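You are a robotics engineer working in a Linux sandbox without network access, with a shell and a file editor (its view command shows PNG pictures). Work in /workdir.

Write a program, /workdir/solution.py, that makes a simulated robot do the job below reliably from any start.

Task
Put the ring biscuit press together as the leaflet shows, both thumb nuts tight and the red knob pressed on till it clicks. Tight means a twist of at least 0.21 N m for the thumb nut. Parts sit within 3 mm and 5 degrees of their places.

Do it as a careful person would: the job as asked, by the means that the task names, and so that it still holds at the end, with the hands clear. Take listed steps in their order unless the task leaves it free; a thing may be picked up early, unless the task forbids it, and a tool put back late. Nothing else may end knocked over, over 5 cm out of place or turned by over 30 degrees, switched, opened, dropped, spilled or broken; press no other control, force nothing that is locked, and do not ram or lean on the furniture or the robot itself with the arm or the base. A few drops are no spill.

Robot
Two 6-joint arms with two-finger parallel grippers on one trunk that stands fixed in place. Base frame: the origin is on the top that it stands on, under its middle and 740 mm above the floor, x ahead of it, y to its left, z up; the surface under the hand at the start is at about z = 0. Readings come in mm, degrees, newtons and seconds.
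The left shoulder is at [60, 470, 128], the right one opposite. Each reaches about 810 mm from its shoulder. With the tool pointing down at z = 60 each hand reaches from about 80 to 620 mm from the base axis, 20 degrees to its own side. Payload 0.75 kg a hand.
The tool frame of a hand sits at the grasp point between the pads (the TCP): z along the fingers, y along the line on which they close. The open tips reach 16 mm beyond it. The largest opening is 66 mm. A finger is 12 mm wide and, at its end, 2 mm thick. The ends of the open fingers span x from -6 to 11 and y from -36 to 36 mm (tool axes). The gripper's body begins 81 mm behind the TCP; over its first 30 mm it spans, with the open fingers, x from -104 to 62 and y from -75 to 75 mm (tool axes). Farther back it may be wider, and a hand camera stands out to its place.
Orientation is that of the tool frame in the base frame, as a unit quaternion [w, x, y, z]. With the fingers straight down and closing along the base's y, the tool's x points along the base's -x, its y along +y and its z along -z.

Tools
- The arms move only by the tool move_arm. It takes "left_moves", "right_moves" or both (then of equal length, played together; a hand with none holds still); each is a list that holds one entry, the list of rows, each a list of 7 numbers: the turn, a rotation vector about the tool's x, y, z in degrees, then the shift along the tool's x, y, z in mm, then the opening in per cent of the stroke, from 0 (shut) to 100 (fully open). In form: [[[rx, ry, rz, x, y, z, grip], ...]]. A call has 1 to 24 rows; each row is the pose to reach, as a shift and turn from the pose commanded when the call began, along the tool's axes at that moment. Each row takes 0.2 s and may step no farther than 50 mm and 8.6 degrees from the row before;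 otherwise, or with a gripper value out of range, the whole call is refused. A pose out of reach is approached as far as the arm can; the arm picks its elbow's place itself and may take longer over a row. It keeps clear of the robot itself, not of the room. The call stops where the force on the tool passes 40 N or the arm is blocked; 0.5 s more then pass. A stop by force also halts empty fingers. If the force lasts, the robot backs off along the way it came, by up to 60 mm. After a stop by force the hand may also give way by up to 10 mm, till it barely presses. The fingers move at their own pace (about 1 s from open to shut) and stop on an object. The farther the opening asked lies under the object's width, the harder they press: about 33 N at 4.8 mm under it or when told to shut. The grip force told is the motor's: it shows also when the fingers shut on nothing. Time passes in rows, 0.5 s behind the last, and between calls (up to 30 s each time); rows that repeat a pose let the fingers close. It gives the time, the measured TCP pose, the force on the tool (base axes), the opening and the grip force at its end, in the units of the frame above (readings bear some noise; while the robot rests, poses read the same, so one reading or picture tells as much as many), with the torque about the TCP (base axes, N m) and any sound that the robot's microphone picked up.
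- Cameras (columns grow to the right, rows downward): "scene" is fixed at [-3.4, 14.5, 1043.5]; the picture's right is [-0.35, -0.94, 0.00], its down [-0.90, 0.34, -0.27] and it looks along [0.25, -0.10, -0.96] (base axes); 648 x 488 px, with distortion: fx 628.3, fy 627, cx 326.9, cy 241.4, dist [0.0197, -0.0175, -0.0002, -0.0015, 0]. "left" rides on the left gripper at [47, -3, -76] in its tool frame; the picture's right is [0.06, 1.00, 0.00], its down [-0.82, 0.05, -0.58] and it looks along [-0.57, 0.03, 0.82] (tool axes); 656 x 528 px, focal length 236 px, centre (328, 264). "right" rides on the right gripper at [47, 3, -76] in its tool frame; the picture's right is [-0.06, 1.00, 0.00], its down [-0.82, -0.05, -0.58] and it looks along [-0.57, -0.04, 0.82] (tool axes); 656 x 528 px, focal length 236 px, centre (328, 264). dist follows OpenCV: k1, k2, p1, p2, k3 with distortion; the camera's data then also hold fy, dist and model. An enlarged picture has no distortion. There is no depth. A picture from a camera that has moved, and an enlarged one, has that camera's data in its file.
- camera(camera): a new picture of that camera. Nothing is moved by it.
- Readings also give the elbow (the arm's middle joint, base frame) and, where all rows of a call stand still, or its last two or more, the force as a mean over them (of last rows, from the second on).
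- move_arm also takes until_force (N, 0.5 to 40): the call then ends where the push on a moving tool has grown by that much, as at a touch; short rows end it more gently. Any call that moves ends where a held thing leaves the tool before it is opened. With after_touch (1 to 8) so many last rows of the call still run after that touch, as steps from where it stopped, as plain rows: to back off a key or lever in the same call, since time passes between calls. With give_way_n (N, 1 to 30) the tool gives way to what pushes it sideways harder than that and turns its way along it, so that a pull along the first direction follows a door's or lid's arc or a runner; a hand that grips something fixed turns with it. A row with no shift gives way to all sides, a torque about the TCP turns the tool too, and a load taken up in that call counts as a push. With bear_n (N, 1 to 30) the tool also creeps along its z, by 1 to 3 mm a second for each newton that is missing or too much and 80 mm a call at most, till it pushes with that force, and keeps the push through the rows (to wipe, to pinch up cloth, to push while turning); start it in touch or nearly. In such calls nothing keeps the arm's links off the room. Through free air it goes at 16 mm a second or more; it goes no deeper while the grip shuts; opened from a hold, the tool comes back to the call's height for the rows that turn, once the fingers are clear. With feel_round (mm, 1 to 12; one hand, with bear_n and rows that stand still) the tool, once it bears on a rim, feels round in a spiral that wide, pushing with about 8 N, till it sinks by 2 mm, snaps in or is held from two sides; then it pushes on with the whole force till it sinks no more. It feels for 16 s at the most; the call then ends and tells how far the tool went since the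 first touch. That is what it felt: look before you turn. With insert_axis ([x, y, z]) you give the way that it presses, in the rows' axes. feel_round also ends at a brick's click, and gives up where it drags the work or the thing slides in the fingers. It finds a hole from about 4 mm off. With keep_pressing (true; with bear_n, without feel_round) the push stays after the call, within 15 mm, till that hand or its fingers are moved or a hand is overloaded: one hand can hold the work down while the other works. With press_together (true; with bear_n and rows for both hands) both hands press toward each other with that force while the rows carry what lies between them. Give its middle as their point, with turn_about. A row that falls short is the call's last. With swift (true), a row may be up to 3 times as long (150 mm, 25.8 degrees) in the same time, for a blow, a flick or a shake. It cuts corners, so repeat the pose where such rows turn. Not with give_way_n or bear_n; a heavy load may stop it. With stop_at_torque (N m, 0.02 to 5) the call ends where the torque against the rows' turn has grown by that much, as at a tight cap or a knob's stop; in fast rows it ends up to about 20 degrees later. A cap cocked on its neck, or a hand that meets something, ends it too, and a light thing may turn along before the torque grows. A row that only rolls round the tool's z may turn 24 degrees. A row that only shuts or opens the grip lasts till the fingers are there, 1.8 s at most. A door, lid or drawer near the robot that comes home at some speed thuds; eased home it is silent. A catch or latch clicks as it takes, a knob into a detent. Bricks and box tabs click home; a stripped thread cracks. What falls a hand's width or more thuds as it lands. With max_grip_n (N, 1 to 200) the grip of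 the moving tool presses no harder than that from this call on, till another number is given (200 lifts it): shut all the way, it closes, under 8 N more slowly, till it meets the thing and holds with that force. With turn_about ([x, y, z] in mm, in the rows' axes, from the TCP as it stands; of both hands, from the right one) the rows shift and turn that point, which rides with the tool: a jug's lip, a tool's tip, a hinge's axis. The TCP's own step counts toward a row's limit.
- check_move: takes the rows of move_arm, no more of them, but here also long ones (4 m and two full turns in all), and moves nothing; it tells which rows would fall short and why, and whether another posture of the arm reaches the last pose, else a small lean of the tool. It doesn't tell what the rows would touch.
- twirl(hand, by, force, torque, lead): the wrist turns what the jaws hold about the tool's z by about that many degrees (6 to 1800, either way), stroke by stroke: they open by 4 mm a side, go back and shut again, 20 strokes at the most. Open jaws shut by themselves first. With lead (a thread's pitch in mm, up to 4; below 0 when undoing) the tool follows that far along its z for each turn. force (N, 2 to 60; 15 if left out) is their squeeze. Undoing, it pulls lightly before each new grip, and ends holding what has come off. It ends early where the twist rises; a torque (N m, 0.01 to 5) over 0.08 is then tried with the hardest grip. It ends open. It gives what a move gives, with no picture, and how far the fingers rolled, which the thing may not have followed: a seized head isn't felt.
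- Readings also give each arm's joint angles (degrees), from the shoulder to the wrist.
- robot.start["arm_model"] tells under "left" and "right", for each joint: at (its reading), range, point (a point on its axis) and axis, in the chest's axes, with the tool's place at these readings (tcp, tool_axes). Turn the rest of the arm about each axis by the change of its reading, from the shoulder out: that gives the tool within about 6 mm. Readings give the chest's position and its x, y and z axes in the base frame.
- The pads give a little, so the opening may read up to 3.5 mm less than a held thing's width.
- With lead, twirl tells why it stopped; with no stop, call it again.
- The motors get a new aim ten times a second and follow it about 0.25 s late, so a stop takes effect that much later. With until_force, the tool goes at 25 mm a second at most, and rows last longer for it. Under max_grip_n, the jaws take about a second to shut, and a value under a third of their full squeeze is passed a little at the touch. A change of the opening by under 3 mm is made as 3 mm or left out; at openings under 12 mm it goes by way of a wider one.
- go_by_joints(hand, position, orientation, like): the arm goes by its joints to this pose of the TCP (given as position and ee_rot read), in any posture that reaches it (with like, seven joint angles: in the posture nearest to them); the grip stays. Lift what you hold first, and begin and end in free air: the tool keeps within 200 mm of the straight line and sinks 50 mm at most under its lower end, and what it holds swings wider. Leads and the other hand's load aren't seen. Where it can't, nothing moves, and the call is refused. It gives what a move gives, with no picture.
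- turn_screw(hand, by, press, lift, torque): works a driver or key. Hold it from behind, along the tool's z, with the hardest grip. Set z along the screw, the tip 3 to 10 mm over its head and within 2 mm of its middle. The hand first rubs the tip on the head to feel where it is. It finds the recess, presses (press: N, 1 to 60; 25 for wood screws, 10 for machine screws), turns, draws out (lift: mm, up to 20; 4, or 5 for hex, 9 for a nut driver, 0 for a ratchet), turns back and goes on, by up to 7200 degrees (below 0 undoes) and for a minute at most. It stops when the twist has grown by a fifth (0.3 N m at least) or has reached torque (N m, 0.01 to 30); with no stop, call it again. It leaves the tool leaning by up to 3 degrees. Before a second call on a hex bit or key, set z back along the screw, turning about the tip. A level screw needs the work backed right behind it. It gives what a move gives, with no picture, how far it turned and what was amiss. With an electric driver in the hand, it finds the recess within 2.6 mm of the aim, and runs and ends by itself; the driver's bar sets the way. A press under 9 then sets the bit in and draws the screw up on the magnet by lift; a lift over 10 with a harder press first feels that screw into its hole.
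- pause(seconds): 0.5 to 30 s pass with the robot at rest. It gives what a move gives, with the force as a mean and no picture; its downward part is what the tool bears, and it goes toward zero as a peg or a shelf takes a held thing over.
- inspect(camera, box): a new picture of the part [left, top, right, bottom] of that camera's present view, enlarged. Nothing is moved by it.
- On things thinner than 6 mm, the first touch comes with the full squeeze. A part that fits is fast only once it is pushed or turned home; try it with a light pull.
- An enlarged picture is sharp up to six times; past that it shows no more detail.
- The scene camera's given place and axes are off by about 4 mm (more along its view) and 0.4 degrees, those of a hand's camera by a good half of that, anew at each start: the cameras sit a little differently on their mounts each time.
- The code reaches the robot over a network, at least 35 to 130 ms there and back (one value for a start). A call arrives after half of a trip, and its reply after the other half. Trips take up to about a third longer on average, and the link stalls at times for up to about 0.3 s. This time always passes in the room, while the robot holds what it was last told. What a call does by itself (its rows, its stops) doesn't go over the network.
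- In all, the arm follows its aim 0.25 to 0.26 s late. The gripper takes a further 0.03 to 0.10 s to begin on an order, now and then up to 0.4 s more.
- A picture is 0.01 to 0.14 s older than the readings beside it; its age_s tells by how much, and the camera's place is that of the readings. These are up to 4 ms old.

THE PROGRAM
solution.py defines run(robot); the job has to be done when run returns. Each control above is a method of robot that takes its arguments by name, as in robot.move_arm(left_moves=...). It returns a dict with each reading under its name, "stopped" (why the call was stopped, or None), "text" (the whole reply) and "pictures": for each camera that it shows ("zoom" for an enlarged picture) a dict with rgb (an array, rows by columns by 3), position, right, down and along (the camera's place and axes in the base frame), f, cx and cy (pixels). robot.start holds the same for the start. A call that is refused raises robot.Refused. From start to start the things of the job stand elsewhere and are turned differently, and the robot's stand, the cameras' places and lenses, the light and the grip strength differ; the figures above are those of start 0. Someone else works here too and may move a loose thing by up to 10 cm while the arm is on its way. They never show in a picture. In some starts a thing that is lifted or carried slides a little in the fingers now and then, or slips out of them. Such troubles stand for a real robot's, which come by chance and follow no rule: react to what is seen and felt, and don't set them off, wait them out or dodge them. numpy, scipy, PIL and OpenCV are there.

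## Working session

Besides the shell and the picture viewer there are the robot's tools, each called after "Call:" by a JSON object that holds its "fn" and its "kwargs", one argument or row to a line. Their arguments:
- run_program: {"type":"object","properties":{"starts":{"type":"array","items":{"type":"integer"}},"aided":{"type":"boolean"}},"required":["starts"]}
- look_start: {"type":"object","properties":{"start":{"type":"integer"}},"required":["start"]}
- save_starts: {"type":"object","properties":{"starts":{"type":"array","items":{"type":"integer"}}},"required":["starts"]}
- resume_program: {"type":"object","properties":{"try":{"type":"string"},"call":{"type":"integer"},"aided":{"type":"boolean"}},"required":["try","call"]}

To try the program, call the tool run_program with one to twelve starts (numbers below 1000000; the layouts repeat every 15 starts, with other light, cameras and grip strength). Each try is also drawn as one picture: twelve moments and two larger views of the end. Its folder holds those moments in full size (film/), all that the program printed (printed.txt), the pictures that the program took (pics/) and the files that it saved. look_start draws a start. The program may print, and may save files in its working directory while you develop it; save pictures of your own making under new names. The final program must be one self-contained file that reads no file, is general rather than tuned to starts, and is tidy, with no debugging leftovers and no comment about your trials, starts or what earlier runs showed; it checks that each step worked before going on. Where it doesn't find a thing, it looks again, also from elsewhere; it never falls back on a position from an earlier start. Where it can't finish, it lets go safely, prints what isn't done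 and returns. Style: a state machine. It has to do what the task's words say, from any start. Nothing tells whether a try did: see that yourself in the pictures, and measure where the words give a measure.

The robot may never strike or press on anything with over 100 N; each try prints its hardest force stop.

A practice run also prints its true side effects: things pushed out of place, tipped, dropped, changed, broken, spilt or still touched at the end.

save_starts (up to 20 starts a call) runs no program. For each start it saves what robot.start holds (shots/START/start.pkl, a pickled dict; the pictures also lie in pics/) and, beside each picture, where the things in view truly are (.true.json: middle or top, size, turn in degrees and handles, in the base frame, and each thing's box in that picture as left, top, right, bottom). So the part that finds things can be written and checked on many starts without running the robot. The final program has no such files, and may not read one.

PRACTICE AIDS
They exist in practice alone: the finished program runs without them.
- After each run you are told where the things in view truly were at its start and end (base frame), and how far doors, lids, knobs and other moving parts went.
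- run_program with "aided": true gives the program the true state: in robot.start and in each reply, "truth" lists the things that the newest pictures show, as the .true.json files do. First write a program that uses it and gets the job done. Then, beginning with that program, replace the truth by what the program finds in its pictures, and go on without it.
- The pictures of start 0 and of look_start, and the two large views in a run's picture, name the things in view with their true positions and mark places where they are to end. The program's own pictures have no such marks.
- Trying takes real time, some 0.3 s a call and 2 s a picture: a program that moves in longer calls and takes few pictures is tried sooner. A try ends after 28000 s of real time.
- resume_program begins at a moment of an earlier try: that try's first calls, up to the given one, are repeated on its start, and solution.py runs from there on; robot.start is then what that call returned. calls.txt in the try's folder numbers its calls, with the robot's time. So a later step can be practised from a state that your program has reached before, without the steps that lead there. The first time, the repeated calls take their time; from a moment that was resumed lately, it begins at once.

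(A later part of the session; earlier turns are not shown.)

```bash
cd /workdir && cat src/b_shapes.py src/c_parts.py src/i_rig.py
```

```text
# ---------------------------------------------------------------- shapes

def slab(start, step, low, high):
    """Where rays start + t * step lie between two bounds, as an interval of t."""
    step = np.where(np.abs(step) < 1e-9, 1e-9, step)
    a, b = (low - start) / step, (high - start) / step
    return np.minimum(a, b), np.maximum(a, b)


def disc(start, step, centre, radius):
    """Where rays lie within a circle of the xy plane, as an interval of t."""
    ox, oy = start[:, 0] - centre[0], start[:, 1] - centre[1]
    a = step[:, 0] ** 2 + step[:, 1] ** 2 + 1e-12
    b = (ox * step[:, 0] + oy * step[:, 1]) / a
    square = b * b - (ox * ox + oy * oy - radius * radius) / a
    root = np.sqrt(np.maximum(square, 0))
    return np.where(square > 0, -b - root, np.inf), np.where(square > 0, -b + root, -np.inf)


def line_points(a, b, out, spacing):
    count = max(int(norm(b - a) / spacing), 1)
    points = a + np.outer((np.arange(count) + 0.5) / count, b - a)
    return points, np.tile(unit(b - a), (count, 1)), np.tile(out, (count, 1))


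class Solid:
    """An upright prism: a disc (size is its radius) or a rectangle (size: half sides), with round holes."""

    def __init__(self, size, low, high, centre=(0, 0), holes=()):
        self.size, self.low, self.high = size, low, high
        self.centre, self.holes = np.array(centre, float), holes
        self.round = np.isscalar(size)

    def rims(self, spare):
        """Points round both ends, so much outside."""
        ring = level(np.arange(16) * 22.5)[:, :2] if self.round else np.array([(1, 1), (1, -1), (-1, -1), (-1, 1)])
        return np.array([(*(self.centre + (self.size + spare) * way), z) for way in ring
                         for z in (self.low - spare, self.high + spare)])

    def blocks(self, start, step):
        near, far = slab(start[:, 2], step[:, 2], self.low, self.high)
        spans = [disc(start, step, self.centre, self.size)] if self.round else [
            slab(start[:, i] - self.centre[i], step[:, i], -self.size[i], self.size[i]) for i in (0, 1)]
        for a, b in spans + [(0.0, 1.0)]:
            near, far = np.maximum(near, a), np.minimum(far, b)
        hit = near < far
        for centre, radius in self.holes:
            a, b = disc(start, step, centre, radius)
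            hit &= ~((a <= near) & (b >= far))
        return hit

    def distance(self, points):
        """Signed distance of points."""
        aside = points[..., :2] - self.centre
        up = np.maximum(self.low - points[..., 2], points[..., 2] - self.high)
        if self.round:
            sides = [np.hypot(aside[..., 0], aside[..., 1]) - self.size, up]
        else:
            sides = [np.abs(aside[..., 0]) - self.size[0], np.abs(aside[..., 1]) - self.size[1], up]
        for centre, radius in self.holes:
            sides[0] = np.maximum(sides[0], radius - norm(points[..., :2] - centre))
        return np.sqrt(sum(np.maximum(s, 0) ** 2 for s in sides)) + np.minimum(np.maximum.reduce(sides), 0)


class Shape:
    """The solids of a thing and the edges that it shows in a picture."""

    def __init__(self):
        self.solids, self.rings, self.walls, self.lines, self.fillets = [], [], [], [], []
        self.low, self.high = np.full(3, np.inf), np.full(3, -np.inf)

    def add(self, solid):
        self.solids.append(solid)
        self.low = np.minimum(self.low, [*(solid.centre - solid.size), solid.low])
        self.high = np.maximum(self.high, [*(solid.centre + solid.size), solid.high])

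    def turned(self, profile, centre=(0, 0), smooth=()):
        """Add a turned body. The (radius, z) profile runs out along the bottom, up the outside and back in.
        The corners listed in smooth show only where they are the outline."""
        points = np.array(profile, float)
        for i, point in enumerate(points):
            before, after = points[i - 1], points[(i + 1) % len(points)]
            normals = [unit([d[1], -d[0]]) for d in (point - before, after - point)]
            if point[0] > 0:
                self.rings.append((centre, point, normals, i in smooth))
            if normals[1][0] > 0.05:
                self.walls.append((centre, point, after, normals[1]))
        heights = np.unique(points[:, 1])
        for low, high in zip(heights, heights[1:]):
            radii = sorted(min(np.interp([low, high], *np.array(sorted([a[::-1], b[::-1]], key=tuple)).T))
                           for a, b in zip(points, np.roll(points, -1, 0))
                           if min(a[1], b[1]) <= low and max(a[1], b[1]) >= high)
            holes = [(centre, radii[0])] if radii[0] > 0 else []
            self.add(Solid(radii[-1], low, high, centre, holes))
        return self

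    def plate(self, length, width, height, holes=(), fillet=0.0, feet=0.0):
        """Add a plate that stands on z = 0; holes are (x, radius) along its middle line."""
        half, middle = np.array([length, width, height - feet]) / 2, Z * (height + feet) / 2
        for along in range(3):
            i, j = [k for k in range(3) if k != along]
            for a, b in ((1, 1), (1, -1), (-1, 1), (-1, -1)):
                first, second, reach = np.eye(3)[i] * a, np.eye(3)[j] * b, np.eye(3)[along] * (half - fillet)
                at = middle + (first + second) * (half - fillet)
                (self.fillets if fillet else self.lines).append((at - reach, at + reach, first, second, fillet))
        for x, radius in holes:
            for z, face in ((0, -1), (height, 1)):
                self.rings.append(((x, 0), np.array([radius, z]), [np.array([-1, 0]), np.array([0, face])], False))
        shave = 0.3 * fillet
        self.add(Solid(half[:2] - shave, 0, height - shave, holes=[((x, 0), r) for x, r in holes]))
        return self

    def edges(self, eye, spacing):
        """Points on the edges that face an eye, with their tangents and the directions out of the solid."""
        found = []
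        for centre, (radius, z), normals, smooth in self.rings:
            count = max(int(2 * np.pi * radius / spacing), 10)
            turn = (np.arange(count) + 0.5) * 2 * np.pi / count
            radial = np.stack([np.cos(turn), np.sin(turn), 0 * turn], 1)
            points = radial * radius + [centre[0], centre[1], z]
            faces = [radial * n[0] + Z * n[1] for n in normals]
            front = [np.sum(face * (eye - points), 1) > 0 for face in faces]
            keep = front[0] ^ front[1] if smooth else front[0] | front[1]
            tangents = np.stack([-radial[:, 1], radial[:, 0], 0 * turn], 1)
            found.append((points[keep], tangents[keep], unit(faces[0] + faces[1])[keep]))
        for centre, a, b, normal in self.walls:
            to_eye = eye - [centre[0], centre[1], a[1]]
            cosine = (a[0] - to_eye[2] * normal[1] / normal[0]) / max(np.hypot(*to_eye[:2]), 1e-6)
            if abs(cosine) < 1:
                for side in (1, -1):
                    radial = level(heading(to_eye) + side * np.degrees(np.arccos(cosine)))
                    ends = [radial * r + [centre[0], centre[1], z] for r, z in (a, b)]
                    found.append(line_points(*ends, radial * normal[0] + Z * normal[1], spacing))
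        for a, b, first, second, _ in self.lines:
            if max(first @ (eye - a), second @ (eye - a)) > 0:
                found.append(line_points(a, b, unit(first + second), spacing))
        for a, b, first, second, radius in self.fillets:
            u, v = first @ (eye - a), second @ (eye - a)
            if u * v < 0:
                out = unit(first * abs(v) + second * abs(u))
                found.append(line_points(a + radius * out, b + radius * out, out, spacing))
        return [np.concatenate(part) for part in zip(*found)]

    def blocks(self, start, step):
        return np.logical_or.reduce([solid.blocks(start, step) for solid in self.solids])

    def distance(self, points):
        return np.minimum.reduce([solid.distance(points) for solid in self.solids])


class Hull:
    """A convex shape. Of its outline, only what lies beyond a given z is taken for an edge."""

    def __init__(self, corners, beyond=-np.inf):
        self.hull, self.beyond = ConvexHull(corners), beyond
        self.planes = self.hull.equations
        self.low, self.high = self.hull.min_bound, self.hull.max_bound

    def edges(self, eye, spacing):
        front = self.planes[:, :3] @ eye + self.planes[:, 3] > 0
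        found = []
        for face in np.flatnonzero(front):
            for k, beside in enumerate(self.hull.neighbors[face]):
                if not front[beside]:
                    a, b = self.hull.points[np.delete(self.hull.simplices[face], k)]
                    found.append(line_points(a, b, unit(self.planes[face, :3] + self.planes[beside, :3]), spacing))
        points, tangents, outs = [np.concatenate(part) for part in zip(*found or [np.zeros((3, 0, 3))])]
        keep = points[:, 2] > self.beyond
        return points[keep], tangents[keep], outs[keep]

    def blocks(self, start, step):
        height, rate = start @ self.planes[:, :3].T + self.planes[:, 3], step @ self.planes[:, :3].T
        crossing = -height / np.where(np.abs(rate) < 1e-9, 1e-9, rate)
        near, far = np.where(rate < 0, crossing, 0).max(1), np.where(rate >= 0, crossing, 1).min(1)
        return np.maximum(near, 0) < np.minimum(far, 1)

    def distance(self, points):
        return (points @ self.planes[:, :3].T + self.planes[:, 3]).max(-1)


class Body:
    """A shape at a pose."""

    def __init__(self, kind, pose, shape=None):
        self.kind, self.pose, self.shape = kind, pose, shape or SHAPES[kind]
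        self.centre = (self.shape.low + self.shape.high) / 2
        self.radius = norm(self.shape.high - self.centre)

    def at(self, pose):
        return Body(self.kind, pose, self.shape)

    def moved(self, motion):
        return self.at(motion @ self.pose)

    def blocks(self, points, eye):
        """Which points the body hides from an eye."""
        rays, to_middle = eye - points, self.middle - points
        along = np.clip(np.sum(rays * to_middle, 1) / np.sum(rays * rays, 1), 0, 1)
        hidden = norm(to_middle - rays * along[:, None]) < self.radius
        if hidden.any():
            hidden[hidden] = self.shape.blocks(self.pose.local(points[hidden]), rays[hidden] @ self.pose.R)
        return hidden

    def distance(self, points):
        return self.shape.distance(self.pose.local(points))

    @property
    def middle(self):
        return self.pose(self.centre)


# ---------------------------------------------------------------- the press and its parts (mm)

POST_X, POST_TOP, PITCH = 62.0, 200.0, 1.25


def stand_shape():
    shape = Shape().plate(190, 110, 19, fillet=3.5, feet=2.6).turned([(27.3, 19), (33, 19), (33, 22.8), (27.3, 22.8)])
    for x in (-POST_X, POST_X):
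        shape.turned([(0, 19), (9, 19), (9, 75), (5, 75), (5, 181.5), (3.9, 181.5), (3.9, 197.5), (2.9, POST_TOP),
                      (0, POST_TOP)], (x, 0), smooth=(5, 6))
    return shape


SHAPES = {
    'stand': stand_shape(),
    'dish': Shape().turned([(0, 0), (25, 0), (25, 18), (22, 18), (22, 3), (0, 3)]),
    'yoke': Shape().plate(156, 58, 10, [(-POST_X, 5.5), (0, 24), (POST_X, 5.5)]),
    'cup': Shape().turned([(15.5, 0), (23.5, 0), (23.5, 14), (28, 14), (28, 23), (21.7, 23), (20.6, 21.5),
                           (20.6, 3.5), (15.5, 3.5)]),
    'die': Shape().turned([(16.6, 0), (20, 0), (20, 4.4), (16.6, 4.4)])
                  .turned([(0, 0), (5.8, 0), (5.8, 30), (0, 30)]),
    'barrel': Shape().turned([(18.2, 0), (20, 0), (20, 88), (18.2, 88)]),
    'plunger': Shape().turned([(0, 0), (17.2, 0), (17.2, 15), (5, 15), (5, 127), (3.8, 128), (0, 128)]),
    'sleeve': Shape().turned([(5.5, 0), (9, 0), (9, 85), (5.5, 85)]),
    'bridge': Shape().plate(156, 30, 12, [(-POST_X, 5.5), (0, 6), (POST_X, 5.5)]),
    'nut': Shape().turned([(4.2, 0), (7.8, 0), (7.8, 5.7), (13.9, 5.7), (13.9, 16), (4.2, 16)]),
    'knob': Shape().turned([(5.7, 0), (14, 0), (14, 13.5), (21, 15.5), (21, 24.3), (17.5, 28), (10, 31.3), (0, 32),
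                            (0, 12), (5.7, 12)], smooth=(5, 6)),
    'peg': Shape().turned([(0, 0), (5, 0), (5, 22), (0, 22)]),
    'board': Shape().plate(220, 220, 8, fillet=1.5),
    'leaflet': Hull(np.array([(x, y, z) for x, z in ((-96, 0), (38, 265), (96, 0)) for y in (-210, 210)])),
}


class Kind:
    """How a part is handled. seat: the height of its bottom when it is put in place. width: what the fingers span.
    holds: heights of the pads on it, or for a plate places along it, best first. gates: heights over the seat
    where it has to find a hole or a post. lean: the range of the tool's tilt from its axis when it is put in place.
    rests: tilts at which it may be put down. fall: how far it may slide down the posts by itself."""

    def __init__(self, seat, width, holds, gates, lean=(0, 100), rests=(0,), fall=0.0, reversible=False, plate=False):
        self.seat, self.width, self.holds, self.gates, self.lean = seat, width, holds, gates, lean
        self.rests, self.fall, self.reversible, self.plate = rests, fall, reversible, plate


KINDS = {
    'dish': Kind(19, 50, (14, 17, 9), (4,), rests=(0, 90)),
    'yoke': Kind(75, 58, (0, -8, 8, -16, 16), (125, 107), (-45, 45), fall=70, reversible=True, plate=True),
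    'cup': Kind(71, 56, (24.5, 26, 19), (14,), rests=(0, 72)),
    'die': Kind(74.5, 11.6, (27, 24), (19.5,), rests=(0, 61)),
    'barrel': Kind(79, 40, (66, 55, 44, 76), (25, 15), rests=(0, 90), reversible=True),
    'plunger': Kind(104.5, 10, (85, 100, 75), (62.5,), rests=(0, 96)),
    'sleeve': Kind(85, 18, (68, 55, 43), (115, 97), rests=(0, 90), reversible=True),
    'bridge': Kind(170, 30, (0, -8, 8), (62.5, 30, 12), (-45, 45), reversible=True, plate=True),
    'nut': Kind(189, 27.6, (12, 14, 10), (11,), (0, 70), rests=(0, 90)),
    'knob': Kind(222, 42, (21, 19), (10.5,), (0, 120), rests=(0, 95)),
}
NUT_TRAVEL = 7.0
LEAFLET_ORDER = [('dish', 0), ('yoke', 0), ('cup', 0), ('die', 0), ('barrel', 0), ('plunger', 0), ('sleeve', -1),
                 ('sleeve', 1), ('bridge', 0), ('nut', -1), ('nut', 1), ('knob', 0)]


# ---------------------------------------------------------------- the robot and its cameras

class Balls:
    """Hides what lies behind a set of balls."""

    def __init__(self, centres, radii):
        self.centres, self.radii = centres, radii

    def blocks(self, points, eye):
        rays, offsets = points - eye, self.centres - eye
        along = unit(rays) @ offsets.T
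        aside = np.sum(offsets ** 2, 1) - along ** 2
        return np.any((aside < self.radii ** 2) & (along > 0) & (along < norm(rays)[:, None]), 1)


def plain_view(picture, camera):
    return View(picture['rgb'], camera, picture['f'], (picture['cx'] - 0.5, picture['cy'] - 0.5))


def pieced(tiles):
    """One view from several enlarged parts of a camera's picture."""
    if len(tiles) == 1:
        return tiles[0]
    f, sizes = tiles[0].f, [np.array(tile.valid.shape[::-1]) for tile in tiles]
    centre = np.max([tile.centre * f / tile.f for tile in tiles], 0)
    size = tuple(np.max([(size - tile.centre) * f / tile.f + centre for tile, size in zip(tiles, sizes)], 0).astype(int))
    rgb, valid = np.zeros(size[::-1] + (3,), np.uint8), np.zeros(size[::-1], np.uint8)
    for tile in tiles:
        warp = np.column_stack([np.eye(2) * f / tile.f, centre - tile.centre * f / tile.f])
        cv2.warpAffine(tile.rgb, warp, size, rgb, cv2.INTER_CUBIC, cv2.BORDER_TRANSPARENT)
        cv2.warpAffine(tile.valid, warp, size, valid, cv2.INTER_NEAREST, cv2.BORDER_TRANSPARENT)
    return View(rgb, tiles[0].camera, f, centre, valid=valid)


class Rig:
    """Both arms and the three cameras."""

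    def __init__(self, robot):
        self.robot, self.firsts = robot, robot.start['pictures']
        self.arms = [Arm(self, side, robot.start) for side in SHOULDERS]
        self.scene_camera, self.sounds = camera_pose(self.firsts['scene']), ''
        for arm in self.arms:
            self.find_mount(arm)

    def other(self, arm):
        return self.arms[arm is self.arms[0]]

    def call(self, name, **arguments):
        try:
            reply = getattr(self.robot, name)(**arguments)
        except self.robot.Refused as refusal:
            raise Trouble('%s was refused: %s' % (name, refusal))
        if name != 'inspect':
            self.sounds += str(reply.get('heard') or '')
            for arm in self.arms:
                arm.note(reply)
        return reply

    def find_mount(self, arm):
        """Correct the place of a hand's camera by where it sees the fingers."""
        view = plain_view(self.firsts[arm.side], arm.told_mount)
        fingers = [Body('finger', Pose(), finger(side, arm.width)) for side in (1, -1)]
        fit = refine([view], fingers, (), within(1.5, 0.3), PAD, spreads=(6, 4, 2.5, 1.5, 1, 1))
        if fit.score > 0.4:
            arm.mount = fit.motion.inv() @ arm.told_mount

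    def camera(self, arm):
        return arm.pose @ arm.mount if arm else self.scene_camera

    def screens(self, viewer):
        """The parts of the arms that may hide something from a camera."""
        found = [body for body in FIXTURES if body.distance(self.camera(viewer).p) > 60]
        for arm in self.arms:
            own = arm is viewer
            found += [Body('finger', arm.pose, finger(side, arm.width, 1.0 if own else 2.5)) for side in (1, -1)]
            centres, radii, _ = arm_balls(arm.shoulder, Pose.join([arm.pose]), arm.width)
            first = -12 if own else len(finger_balls(0))
            found.append(Balls(np.vstack([centres[0, first:], arm.shoulder]), np.append(radii[first:] + 8, 95)))
        return found

    def snap(self, arm, points=None, margin=0.0, grain=np.inf):
        """A picture from a hand's camera, or from the scene's for no arm, enlarged so that it just shows points.
        It is pieced together from several if one would have more than grain mm to the pixel."""
        name = arm.side if arm else 'scene'
        whole = plain_view(self.firsts[name], self.camera(arm))
        size = np.array(whole.valid.shape[::-1], float)
        low, high, share = np.zeros(2), size, 1.0
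        if points is not None:
            around = (np.reshape(points, (-1, 1, 3)) + margin * np.vstack([np.eye(3), -np.eye(3)])).reshape(-1, 3)
            pixels = np.clip(whole.project(around), 0, size)
            low, high = pixels.min(0), pixels.max(0)
            share = min(((high - low) / size).max(), grain / whole.scale(around.mean(0)))
        span = size * np.clip(share, 1 / 6, 1)
        counts = np.maximum(np.ceil((high - low) / span - 0.1), 1)
        extent = np.minimum(span * (0.98 * counts + 0.02), size)
        first = np.clip((low + high - extent) / 2, 0, size - extent)
        steps = [np.linspace(*ends) for ends in zip(first, first + extent - span, counts.astype(int))]
        tiles = [self.call('inspect', camera=name, box=[float(x) for x in (u, v, u + span[0], v + span[1])])
                 ['pictures']['zoom'] for u in steps[0] for v in steps[1]]
        if arm:
            arm.note_camera(camera_pose(tiles[0]))
        view = pieced([plain_view(tile, self.camera(arm)) for tile in tiles])
        view.screens = self.screens(arm)
        return view


def corners(body):
    low, high = body.shape.low, body.shape.high
    return body.pose([(x, y, z) for x in (low[0], high[0]) for y in (low[1], high[1]) for z in (low[2], high[2])])
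```

```bash
cd /workdir && cat src/d_fit.py src/d_search.py
```

```text
# ---------------------------------------------------------------- pictures and edge fitting

EDGE, BINS = 0.09, 8


def bins_of(across, down):
    return np.round(np.arctan2(down, across) * (BINS / np.pi)) % BINS


class View:
    """A pinhole picture; the camera pose's axes are the picture's right, down and viewing direction."""

    def __init__(self, rgb, camera, f, centre, screens=(), valid=None):
        self.rgb, self.camera, self.f, self.centre = rgb, camera, f, np.array(centre, float)
        self.screens = list(screens)
        self.valid = np.ones(rgb.shape[:2], np.uint8) if valid is None else valid

    @cached_property
    def tone(self):
        """The picture on a scale where dark and bright edges count alike."""
        return cv2.GaussianBlur(np.log(self.rgb.astype(np.float32) + 20), (0, 0), 0.7)

    @cached_property
    def maps(self):
        """How clear an edge there is at each pixel, for each direction of its normal; in five ever halved sizes."""
        gx, gy = (cv2.Sobel(self.tone, cv2.CV_32F, *order, scale=0.25) for order in ((1, 0), (0, 1)))
        xx, xy, yy = ((a * b) @ np.ones(3, np.float32) for a, b in ((gx, gx), (gx, gy), (gy, gy)))
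        inner, maps = cv2.erode(self.valid, np.ones((5, 5), np.uint8)), []
        for c, s, _ in level(np.arange(BINS) * 180 / BINS).astype(np.float32):
            across = c * c * xx + 2 * c * s * xy + s * s * yy
            share = across / (xx + yy + 1e-9)
            maps.append(across / (across + EDGE ** 2) * share * share * share * inner)
        sizes = [maps]
        for _ in range(4):
            sizes.append([cv2.dilate(each, np.ones((2, 2), np.uint8))[1::2, 1::2] for each in sizes[-1]])
        return [np.stack([cv2.GaussianBlur(each, (0, 0), 0.8) for each in maps]) for maps in sizes]

    @cached_property
    def paints(self):
        """How well each pixel fits each of the colours that things have."""
        red, green, blue = cv2.split(np.log(cv2.GaussianBlur(self.rgb, (0, 0), 1.0) + np.float32(8)))
        warm, cool = red - green, blue - green
        tint = np.hypot(warm - 0.02, cool + 0.06)
        ridge = cv2.morphologyEx(green + red, cv2.MORPH_TOPHAT, np.ones((7, 7), np.uint8))
        shine = cv2.dilate(ramp(ridge, 0.25, 0.6) * ramp(tint, 0.6, 0.4), np.ones((5, 5), np.uint8))
        ink = cv2.morphologyEx(green, cv2.MORPH_BLACKHAT, np.ones((9, 9), np.uint8))
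        ink = cv2.blur(ramp(ink, 0.1, 0.3) * ramp(tint, 0.3, 0.2) * ramp(green + ink, 4.2, 4.5), (41, 41))
        return {'print': ramp(ink, 0.01, 0.05) * ramp(tint, 0.3, 0.2),
                'green': ramp(-warm - cool, 0.3, 0.45) * ramp(-warm, 0.08, 0.18), 'red': ramp(warm, 0.5, 0.7),
                'brass': ramp(cool, -0.54, -0.68) * ramp(np.abs(warm - 0.2), 0.45, 0.35),
                'blue': ramp(cool - warm, 0.2, 0.35) * ramp(cool, -0.05, 0.05),
                'steel': np.maximum(shine, ramp(tint, 0.33, 0.23) * ramp(green, 3.9, 4.2)),
                'white': ramp(tint, 0.24, 0.14) * ramp(green, 4.15, 4.45),
                'black': ramp(tint, 0.35, 0.22) * ramp(green - max(np.median(green) - 4.7, 0), 4.4, 4.1)}

    def cast(self, poses, points):
        """Columns and rows of the same points at each of many poses."""
        lens = np.array([[self.f, 0, self.centre[0]], [0, self.f, self.centre[1]], [0, 0, 1]]) @ self.camera.R.T
        maps = lens @ np.concatenate([poses.R, (poses.p - self.camera.p)[..., None]], -1)
        ends = np.column_stack([points, np.ones(len(points))]).T
        u, v, depth = (maps.reshape(-1, 4).astype(np.float32) @ ends.astype(np.float32)).reshape(
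            len(poses), 3, -1).swapaxes(0, 1)
        depth = np.maximum(depth, 1)
        return u / depth, v / depth

    @cached_property
    def open(self):
        """Which pixels show the table top, or what stands on it, and no part of the robot."""
        rows, columns = np.mgrid[4:self.valid.shape[0] + 4:8, 4:self.valid.shape[1] + 4:8]
        points = self.reach(np.column_stack([columns.ravel(), rows.ravel()]), 20)
        seen = ~np.logical_or.reduce([screen.blocks(points, self.camera.p) for screen in self.screens])
        return cv2.resize(seen.reshape(rows.shape).astype(np.float32), self.valid.shape[::-1]) * self.valid

    def paint(self, name, bodies):
        """How well each pixel fits a colour, but for those that known parts account for."""
        paint = self.paints[name] * self.open
        for body in bodies:
            for solid in body.shape.solids if body.kind in KINDS or body.kind == 'stand' else ():
                points = body.pose(solid.rims(1.5))
                if self.camera.local(points)[:, 2].min() > 20:
                    cv2.fillConvexPoly(paint, cv2.convexHull(np.int32(self.project(points))), 0.1)
        return paint

    def response(self, u, v, bins, blur):
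        """How clear an edge there is within about blur pixels of each point, for a bin of its normal's direction."""
        halvings = int(np.clip(np.round(np.log2(blur)), 0, 4))
        maps = self.maps[halvings]
        u, v = (u + 0.5) / 2 ** halvings - 0.5, (v + 0.5) / 2 ** halvings - 0.5
        u[(v < 0) | (v > maps.shape[1] - 1)] = -9
        v += bins * maps.shape[1]
        return cv2.remap(maps.reshape(-1, maps.shape[2]), u, v, cv2.INTER_NEAREST, borderValue=0.25)

    def project(self, points):
        local = self.camera.local(points)
        return self.centre + self.f * local[..., :2] / np.maximum(local[..., 2:], 1e-3)

    def reach(self, pixels, height):
        """Where the lines of sight through pixels come down to a height."""
        rays = np.column_stack([(pixels - self.centre) / self.f, np.ones(len(pixels))]) @ self.camera.R.T
        return self.camera.p + rays * (self.camera.p[2] - height) / np.maximum(-rays[:, 2:], 1e-3)

    def hidden(self, points, bodies):
        """Which points lie behind one of the bodies or the arms."""
        return np.logical_or.reduce([body.blocks(points, self.camera.p) for body in [*bodies, *self.screens]]
                                    + [~self.inside(self.project(points))])

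    def inside(self, pixels, margin=2):
        size = np.array(self.valid.shape[::-1])
        within = np.all((pixels >= margin) & (pixels < size - 1 - margin), -1)
        index = np.clip(pixels, 0, size - 1).astype(int)
        return within & (self.valid[index[..., 1], index[..., 0]] > 0)

    def scale(self, point):
        """Millimetres to the pixel at a point."""
        return max(self.camera.local(point)[2], 20.0) / self.f

    def aimed(self, point, grain, size):
        """The same picture from a camera turned straight at a point, with grain mm to the pixel there."""
        camera = self.camera.turned(swing(self.camera.axis, point - self.camera.p), self.camera.p)
        f, centre = norm(point - camera.p) / grain, (size - 1) / 2
        source = np.array([[self.f, 0, self.centre[0]], [0, self.f, self.centre[1]], [0, 0, 1]])
        target = np.array([[f, 0, centre], [0, f, centre], [0, 0, 1]])
        warp = target @ camera.R.T @ self.camera.R @ np.linalg.inv(source)
        shrink = grain / self.scale(point)
        rgb = cv2.GaussianBlur(self.rgb, (0, 0), 0.4 * shrink) if shrink > 1.3 else self.rgb
        rgb = cv2.warpPerspective(rgb, warp, (size, size), borderMode=cv2.BORDER_REPLICATE)
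        valid = cv2.warpPerspective(self.valid, warp, (size, size), flags=cv2.INTER_NEAREST)
        return View(rgb, camera, f, (centre, centre), self.screens, valid)

    def outline(self, bodies, others=(), step=5.0):
        """Visible edge points of bodies: their places, pixels and normals in the picture."""
        eye, found = self.camera.p, []
        for body in bodies:
            spacing = max(step * self.scale(body.middle), 0.5)
            points, tangents, outs = body.shape.edges(body.pose.local(eye), spacing)
            found.append((body.pose(points), tangents @ body.pose.R.T, outs @ body.pose.R.T))
        points, tangents, outs = [np.concatenate(part) for part in zip(*found)]
        keep = self.inside(self.project(points)) & (self.camera.local(points)[:, 2] > 10)
        points, tangents, lifted = points[keep], tangents[keep], (points + 0.25 * outs)[keep]
        for body in [*bodies, *others, *self.screens]:
            keep = ~body.blocks(lifted, eye)
            points, tangents, lifted = points[keep], tangents[keep], lifted[keep]
        pixels = self.project(points)
        along = unit(self.project(points + 0.05 * tangents) - pixels)
        return points, pixels, np.stack([-along[:, 1], along[:, 0]], 1)

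    def slopes(self, points, normals, pivot):
        """How far edge points move along their normals in the picture with a shift and a turn about a pivot."""
        local = self.camera.local(points)
        slope = np.column_stack([normals, -np.sum(normals * local[:, :2], 1) / local[:, 2]])
        pull = (slope * self.f / local[:, 2:]) @ self.camera.R.T
        return np.hstack([pull, np.radians(np.cross(points - pivot, pull))])

    def contrast(self, pixels, normals, reach):
        """Edge strength along each normal, at offsets -reach ... reach pixels."""
        offsets = np.arange(-reach - 1, reach + 2, dtype=float)
        line = pixels[:, None] + normals[:, None] * offsets[None, :, None]
        along = np.stack([normals[:, 1], -normals[:, 0]], 1)[:, None]
        tone = sum(cv2.remap(self.tone, (line + along * t).astype(np.float32), None, cv2.INTER_LINEAR,
                             borderMode=cv2.BORDER_REPLICATE) for t in (-1.5, 0, 1.5)) / 3
        return np.linalg.norm(tone[:, 2:] - tone[:, :-2], axis=2) * self.inside(line[:, 1:-1], 1)

    def match(self, pixels, normals, spread):
        """For each edge point the offset to the likeliest edge in the picture, and how clear that edge is."""
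        reach = int(np.ceil(2.2 * spread)) + 2
        strength = self.contrast(pixels, normals, reach)
        before, here, after = strength[:, :-2], strength[:, 1:-1], strength[:, 2:]
        peak = (here >= before) & (here > after)
        offsets = np.arange(1 - reach, reach) + 0.5 * (after - before) / np.maximum(2 * here - before - after, 1e-6)
        clear = np.where(peak, here ** 2 / (here ** 2 + EDGE ** 2), 0)
        best = np.argmax(clear * np.exp(-0.5 * (np.where(peak, offsets, 0) / spread) ** 2), 1)
        rows = np.arange(len(pixels))
        return np.where(peak[rows, best], offsets[rows, best], 0), clear[rows, best]


class Fit:
    """A rigid motion that lays bodies on their edges in pictures. The score is the share of edge points that agree;
    doubt is the covariance of the shift (mm) and turn (degrees) at the pivot."""

    def __init__(self, motion=Pose(), score=0.0, count=0, doubt=None, pivot=None):
        self.motion, self.score, self.count, self.doubt, self.pivot = motion, score, count, doubt, pivot


def within(shift, turn):
    """The covariance of a pose that may be off by a shift and a turn, each one number or along the base's axes."""
    return np.diag(np.concatenate([np.broadcast_to(shift, 3), np.broadcast_to(turn, 3)]) ** 2.0)


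def motion_of(change, pivot):
    return Pose().turned(rot(change[..., 3:]), pivot).shifted(change[..., :3])


def change_of(motion, pivot):
    return np.concatenate([motion(pivot) - pivot, rotvec(motion.R)])


def refine(views, bodies, others, doubt, pivot, motion=Pose(), spreads=(3, 2, 1.5, 1, 1)):
    """Refine the common pose of bodies, beginning at a motion; spreads are the search widths in pixels."""
    prior, fit = np.linalg.inv(doubt), Fit()
    for spread in spreads:
        moved, centre, seen = [body.moved(motion) for body in bodies], motion(pivot), []
        for view in views:
            points, pixels, normals = view.outline(moved, others)
            if len(points):
                seen.append((view.slopes(points, normals, centre), *view.match(pixels, normals, spread)))
        if sum(len(part[1]) for part in seen) < 12:
            return Fit()
        slopes, offsets, clear = [np.concatenate(part) for part in zip(*seen)]
        so_far, change = change_of(motion, pivot), np.zeros(6)
        for _ in range(4):
            weights = clear / (1 + ((offsets - slopes @ change) / (0.6 * spread)) ** 2) ** 2 / (2 + 2 * spread ** 2)
            normal = (slopes.T * weights) @ slopes + prior
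            change = np.linalg.solve(normal, slopes.T @ (weights * offsets) - prior @ so_far)
        motion = motion_of(change, centre) @ motion
        agree = clear * np.exp(-0.5 * ((offsets - slopes @ change) / 0.9) ** 2)
        fit = Fit(motion, float(agree.mean()), len(agree), np.linalg.inv(normal), pivot)
    return fit


def locate(views, bodies, others, doubt, pivot=None):
    """Fit bodies whose pose is in doubt: a swarm of poses is bred on ever finer edge maps, and its best are refined."""
    pivot = bodies[0].middle if pivot is None else pivot
    outlines = [(view, *view.outline(bodies, others)) for view in views]
    count = sum(len(points) for _, points, _, _ in outlines)
    if count < 12:
        return Fit()
    slopes = np.vstack([view.slopes(points, normals, pivot) for view, points, _, normals in outlines])
    metric, prior, skip = slopes.T @ slopes / count, np.linalg.inv(doubt), count // 200 + 1
    random, swarm = np.random.default_rng(0), np.zeros((1, 6))
    blur = np.sqrt(np.trace(metric @ doubt))
    jitter = 1.5 * doubt
    for blur in np.geomspace(np.clip(blur / 2.5, 1.5, 16), 1.2, 6):
        young = swarm[random.integers(len(swarm), size=1200)]
        swarm = np.vstack([swarm, young + random.normal(size=young.shape) @ np.linalg.cholesky(jitter).T])
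        motions = motion_of(swarm, pivot)
        scores = sum(view.response(*view.cast(motions, points[::skip]), bins_of(*normals[::skip].T), blur).sum(1)
                     for view, points, _, normals in outlines) * skip / count
        swarm = swarm[np.argsort(0.004 * np.sum(swarm @ prior * swarm, 1) - scores)[:40]]
        jitter = np.linalg.inv(2 * prior + 2 * metric / blur ** 2)
    starts = [np.zeros(6)]
    for change in swarm:
        if all((change - start) @ metric @ (change - start) > 2 for start in starts) and len(starts) < 4:
            starts.append(change)
    fits = [refine(views, bodies, others, doubt, pivot, motion_of(start, pivot)) for start in starts]
    return max(fits, key=lambda fit: fit.score * fit.count / (fit.count + 20))


# ---------------------------------------------------------------- finding things

PAINTS = {'stand': 'green', 'leaflet': 'print', 'board': 'blue', 'knob': 'red', 'cup': 'brass', 'yoke': 'white',
          'bridge': 'green', 'dish': 'white', 'plunger': 'white', 'sleeve': 'black', 'die': 'black', 'nut': 'brass',
          'barrel': 'steel'}
PAINTED_UP_TO = {'stand': 19, 'plunger': 15}
TABLE_LOW, TABLE_HIGH = np.array([-10, -600]), np.array([760, 640])


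def evenly(rows, count):
    return rows[np.linspace(0, len(rows) - 1, count).astype(int)]


def mean_at(paint, u, v):
    return cv2.remap(paint, u, v, cv2.INTER_NEAREST, borderValue=0.2).mean(1)


class Sketch:
    """The points by which a thing is known: within its coloured part, on its edges and just outside its outline.
    The barrel mirrors what is round it, so it is known by its bright rim."""

    def __init__(self, kind):
        self.kind, self.body = kind, Body(kind, Pose())
        self.turned = kind in KINDS and not KINDS[kind].plate
        shape, self.top = self.body.shape, PAINTED_UP_TO.get(kind, np.inf)
        points = np.random.default_rng(0).uniform(shape.low, shape.high, (20000, 3))
        points = points[shape.distance(points) < -0.6]
        self.weight, self.inner = points.mean(0), points[points[:, 2] < self.top][:28]
        if kind == 'barrel':
            self.inner[:20] = 19.1 * level(np.arange(20) * 18) + 87.5 * Z
        rims = np.vstack([shape.edges(eye, self.body.radius / 4)[0] for eye in 900 * unit([[1, 1, 1], [-1, -1, -1]])])
        self.rims = rims[np.unique(np.argmax(rims @ unit(np.random.default_rng(0).normal(size=(120, 3))).T, 0))]

    @lru_cache(None)
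    def seen_from(self, polar, azimuth):
        """Edge points, points a step along the edge from them and points outside; and the edges' length in radii."""
        shape = self.body.shape
        eye = self.body.centre + about(Z, azimuth) @ about(Y, polar) @ Z * max(400, 3 * self.body.radius)
        points, tangents, outs = shape.edges(eye, self.body.radius / 20)
        shown = np.flatnonzero(~shape.blocks(points + 0.25 * outs, eye - points))
        outer = (points + outs * (3 + self.body.radius / 25))[points[:, 2] <= self.top]
        outer = outer[~shape.blocks(np.tile(eye, (len(outer), 1)), 2 * (outer - eye))]
        chosen = evenly(shown, 64)
        return np.vstack([points[chosen], (points + 0.3 * tangents)[chosen], evenly(outer, 24)]), len(shown) / 20

    def marks(self, view, poses):
        """Columns and rows of those points for each pose, and the edges' lengths."""
        eyes = poses.inv()(view.camera.p) - self.body.centre
        azimuths, step = heading(eyes), 6 if self.turned else 15
        if self.turned:
            poses, azimuths = poses @ Pose(about(Z, azimuths)), 0 * azimuths
        keys = angle(eyes, Z) // step * 1000 + (azimuths + 7.5) % 360 // 15
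        u, v = np.zeros((2, len(poses), 152), np.float32)
        lengths = np.zeros(len(poses))
        for key in np.unique(keys):
            alike = keys == key
            points, lengths[alike] = self.seen_from((key // 1000 + 0.5) * step, key % 1000 * 15)
            u[alike], v[alike] = view.cast(poses[alike], points)
        return u, v, lengths

    def likeness(self, view, paint, poses, blur):
        """How well each pose fits a picture, with blur mm of leeway at the edges."""
        u, v, lengths = self.marks(view, poses)
        bins = bins_of(v[:, :64] - v[:, 64:128], u[:, 64:128] - u[:, :64])
        edges = view.response(u[:, :64], v[:, :64], bins, blur / view.scale(np.median(poses.p, 0))).mean(1)
        colour = mean_at(paint, *view.cast(poses, self.inner)) - 0.7 * mean_at(paint, u[:, 128:], v[:, 128:])
        return (edges - 0.15) * (lengths / 10) ** 0.3 + colour * 0.5

    def rotations(self, random, count):
        """Ways in which the thing may stand or lie. The leaflet faces the robot."""
        tilts, span = np.zeros(count), 50 if self.kind == 'leaflet' else 180
        if self.turned:
            tilts = random.choice([0, 180, 90], count, p=[0.7, 0.1, 0.2])
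            tilts = np.where(random.random(count) < 0.5, tilts, random.uniform(0, 125, count))
        roll = random.choice([0, 0, 0, 90], count) * (self.kind == 'bridge')
        return about(Z, random.uniform(-span, span, count)) @ about(Y, tilts) @ about(X, roll)

    def rested(self, poses, world):
        """The poses raised or lowered till the thing lies on what is under it, and how likely it is to stay so.
        The dish is too squat to stay on its side."""
        rims = (poses.R.reshape(-1, 3) @ self.rims.T).reshape(len(poses), 3, -1) + poses.p[..., None]
        gaps = rims[:, 2] - (world.ground(rims[:, 0], rims[:, 1]) if self.kind in KINDS else 0)
        lowest = gaps.min(1, keepdims=True)
        touching = gaps < lowest + 2.5
        for leaflet in [body for body in world.others if body.kind == 'leaflet']:
            near = leaflet.distance(poses.p) < 2 * self.body.radius
            touching[near] |= np.abs(leaflet.distance(rims[near].swapaxes(1, 2) - lowest[near, None] * Z)) < 9
        levers = rims[:, :2] - poses(self.weight)[:, :2, None]
        overhang = np.max([np.where(touching, way[0] * levers[:, 0] + way[1] * levers[:, 1], 99).min(1)
                           for way in level(TURNS[::3])], 0)
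        upright = np.abs(poses.axis[:, 2]) if self.kind in ('barrel', 'sleeve') else poses.axis[:, 2]
        odds = 0.55 + 0.35 * ramp(overhang, 16, 1) + 0.1 * ramp(upright, 0.97, 0.995)
        return poses.shifted(-lowest * Z), odds * np.where((np.abs(upright) < 0.85) & (self.kind == 'dish'), 0.75, 1)


sketch_of = lru_cache(None)(Sketch)


class Find:
    """A thing as fitted in a picture. quality tells how well it fits there; gain also counts how much it explains,
    and how likely it is to lie so."""

    def __init__(self, view, body, world, fit):
        self.body = body = body.moved(fit.motion)
        self.view, sketch, poses = view, sketch_of(body.kind), Pose.join([body.pose])
        seen = sketch.inner[~view.hidden(body.pose(sketch.inner), world.bodies)]
        self.quality = self.gain = 0.0
        if len(seen) > 4 and fit.count:
            paint, (u, v, lengths) = view.paint(PAINTS[body.kind], world.bodies), sketch.marks(view, poses)
            shown = fit.count * max(5 * view.scale(body.middle), 0.5) / (lengths[0] * body.radius)
            inside, outside = mean_at(paint, *view.cast(poses, seen))[0], mean_at(paint, u[:, 128:], v[:, 128:])[0]
            self.quality = fit.score * ramp(inside, 0.1, 0.7) * (1 - 0.8 * outside * (body.kind != 'barrel'))
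            self.quality *= fit.count / (fit.count + 6) * ramp(shown, 0, 0.7) ** 0.5
            behind = view.reach(view.project(body.pose(seen)), 0)
            printed = sum(other.blocks(behind, view.camera.p).mean() for other in world.others if other.kind == 'leaflet')
            chance = (0.28 + 0.1 * printed if body.kind in KINDS else 0.15) * ramp(shown, 0, 0.7)
            self.gain = max((self.quality * sketch.rested(poses, world)[1][0] - chance) * fit.count ** 0.4, -1.2)


def seeds_of(view, contrast, kind, others, near, reach, random):
    """Lines of sight, each 1 mm down, to pixels that stand out by a thing's colour."""
    weights = np.maximum(contrast[::2, ::2], 0).ravel().astype(float) ** 3 + 1e-9
    rows, columns = np.divmod(random.choice(len(weights), 12000, p=weights / weights.sum()), contrast[0, ::2].size)
    points = view.reach(2.0 * np.column_stack([columns, rows]), 20)
    rays = (points - view.camera.p) / (view.camera.p[2] - 20)
    keep = np.all((points[:, :2] > TABLE_LOW) & (points[:, :2] < TABLE_HIGH), 1) & (contrast[2 * rows, 2 * columns] > 0.1)
    keep &= view.camera.local(points)[:, 2] < 2.2 * view.f
    if near is not None:
        keep &= norm(np.cross(unit(rays), near - view.camera.p)) < reach + Body(kind, Pose()).radius
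    lifted = points - rays * (75 if kind == 'barrel' else 0) * (random.random((len(rays), 1)) < 0.5)
    return rays[keep][~view.hidden(lifted[keep], others)]


def leaders(order, places, axes):
    """The first few in an order that differ in place or axis, at most five for one place."""
    chosen, crowd = [], np.zeros(len(places))
    while len(order) and len(chosen) < 36:
        chosen.append(order[0])
        near = norm(places[order] - places[order[0]]) < 1
        crowd[order[near]] += 1
        order = order[~(near & (norm(axes[order] - axes[order[0]]) < 1)) & (crowd[order] < 5)]
    return np.array(chosen)


def clash(body, other):
    """Whether one body lies deep in another."""
    if norm(body.middle - other.middle) > body.radius + other.radius or other.kind in ('board', 'peg'):
        return False
    sketch = sketch_of(body.kind)
    return np.mean(other.distance(body.pose(sketch.inner)) < 0.5) > 0.2 \
        or other.distance(body.pose(sketch.rims)).min() < -4 - other.radius / 25


def candidates(view, kind, world, near, reach):
    """Poses of a thing that fit a picture: a swarm is sown on pixels of its colour and bred."""
    sketch, random, count = sketch_of(kind), np.random.default_rng(0), 24000
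    paint = view.paint(PAINTS[kind], world.bodies)
    span = int(2 * sketch.body.radius / view.scale(300 * X if near is None else near)) | 1
    contrast = paint - 0.8 * cv2.blur(paint, (span, span)) * (kind in KINDS)
    rays = seeds_of(view, contrast, kind, world.bodies, near, reach, random)
    if len(rays) < 5:
        return []
    rays, R = rays[random.integers(len(rays), size=count)], sketch.rotations(random, count)
    marks = apply(R, sketch.inner[random.integers(len(sketch.inner), size=count)])
    heights = marks[:, 2] - (R[:, 2] @ sketch.rims.T).min(1) + 4
    swarm = Pose(R, view.camera.p + rays * (view.camera.p[2] - heights)[:, None] - marks)
    swarm = swarm[np.argsort(0.3 * random.random(count) - mean_at(contrast, *view.cast(swarm, sketch.inner)))[:7000]]
    for blur in np.geomspace(3 + sketch.body.radius / 15, max(0.8, 1.4 * view.scale(np.median(swarm.p, 0))), 7):
        swarm, odds = sketch.rested(swarm, world)
        middles = swarm(sketch.body.centre)
        scores = sketch.likeness(view, paint, swarm, blur) + 0.5 * odds
        scores -= 0 if near is None else norm(middles - near) > reach
        best = leaders(np.argsort(-scores)[:3000], middles / (8 + sketch.body.radius / 3), swarm.axis / 0.35)
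        elders, parents = swarm[best], best[(len(best) * random.random(1800) ** 2).astype(int)]
        sizes = blur * random.choice([0.4, 1, 2], (len(parents), 1))
        turns = random.normal(size=(len(parents), 3)) * np.degrees(sizes / sketch.body.radius)
        turns[:, :2] *= (random.random((len(parents), 1)) < 0.6) * (1 if sketch.turned else 0.3 * (kind in KINDS))
        young = swarm[parents].turned(rot(turns), middles[parents])
        swarm = Pose.join([elders, young.shifted(random.normal(size=turns.shape) * sizes * 0.6)])
    bodies, others = (Body(kind, elders[i]) for i in range(len(elders))), world.bodies + FIXTURES * (kind in KINDS)
    return list(islice((body for body in bodies if not any(clash(body, other) for other in others)), 7))


def weigh(views, body, world, doubt, first=None):
    """Fit a body in each picture, or in each but that of a first Find. Gives the best Find, with the gain of all."""
    finds = [first if first and view is first.view else Find(view, body, world, locate([view], [body], world.bodies, doubt))
             for view in views]
    best, total = max(finds, key=lambda each: each.gain), sum(each.gain for each in finds)
    best.gain = total * 0.4 ** sum(ghost.kind == body.kind and norm(ghost.middle - body.middle) < 25
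                                   for ghost in world.ghosts)
    return best


def find(views, kind, world, near=None, reach=np.inf):
    """Search pictures for a thing that the world doesn't hold yet, within reach of a point. What is found in one
    picture is tried in the others. Gives a Find, or None."""
    doubt, finds = within((4, 4, 3), 5 if kind in KINDS else (0.4, 0.4, 3)), []
    for view in views:
        fits = [(body, refine([view], [body], world.bodies, doubt, body.middle, spreads=(2.5, 1.5, 1)))
                for body in candidates(view, kind, world, near, reach)]
        found = sorted((Find(view, body, world, fit) for body, fit in fits), key=lambda each: -each.gain)
        for first in found[:3]:
            if first.gain > 0 and not any(alike(first.body, each.body) for each in finds):
                finds.append(weigh(views, first.body, world, doubt, first))
    return max((each for each in finds if each.gain > 0), key=lambda each: each.gain, default=None)


def alike(body, other):
    return norm(body.middle - other.middle) < 6 and angle(body.pose.axis, other.pose.axis) < 8
```

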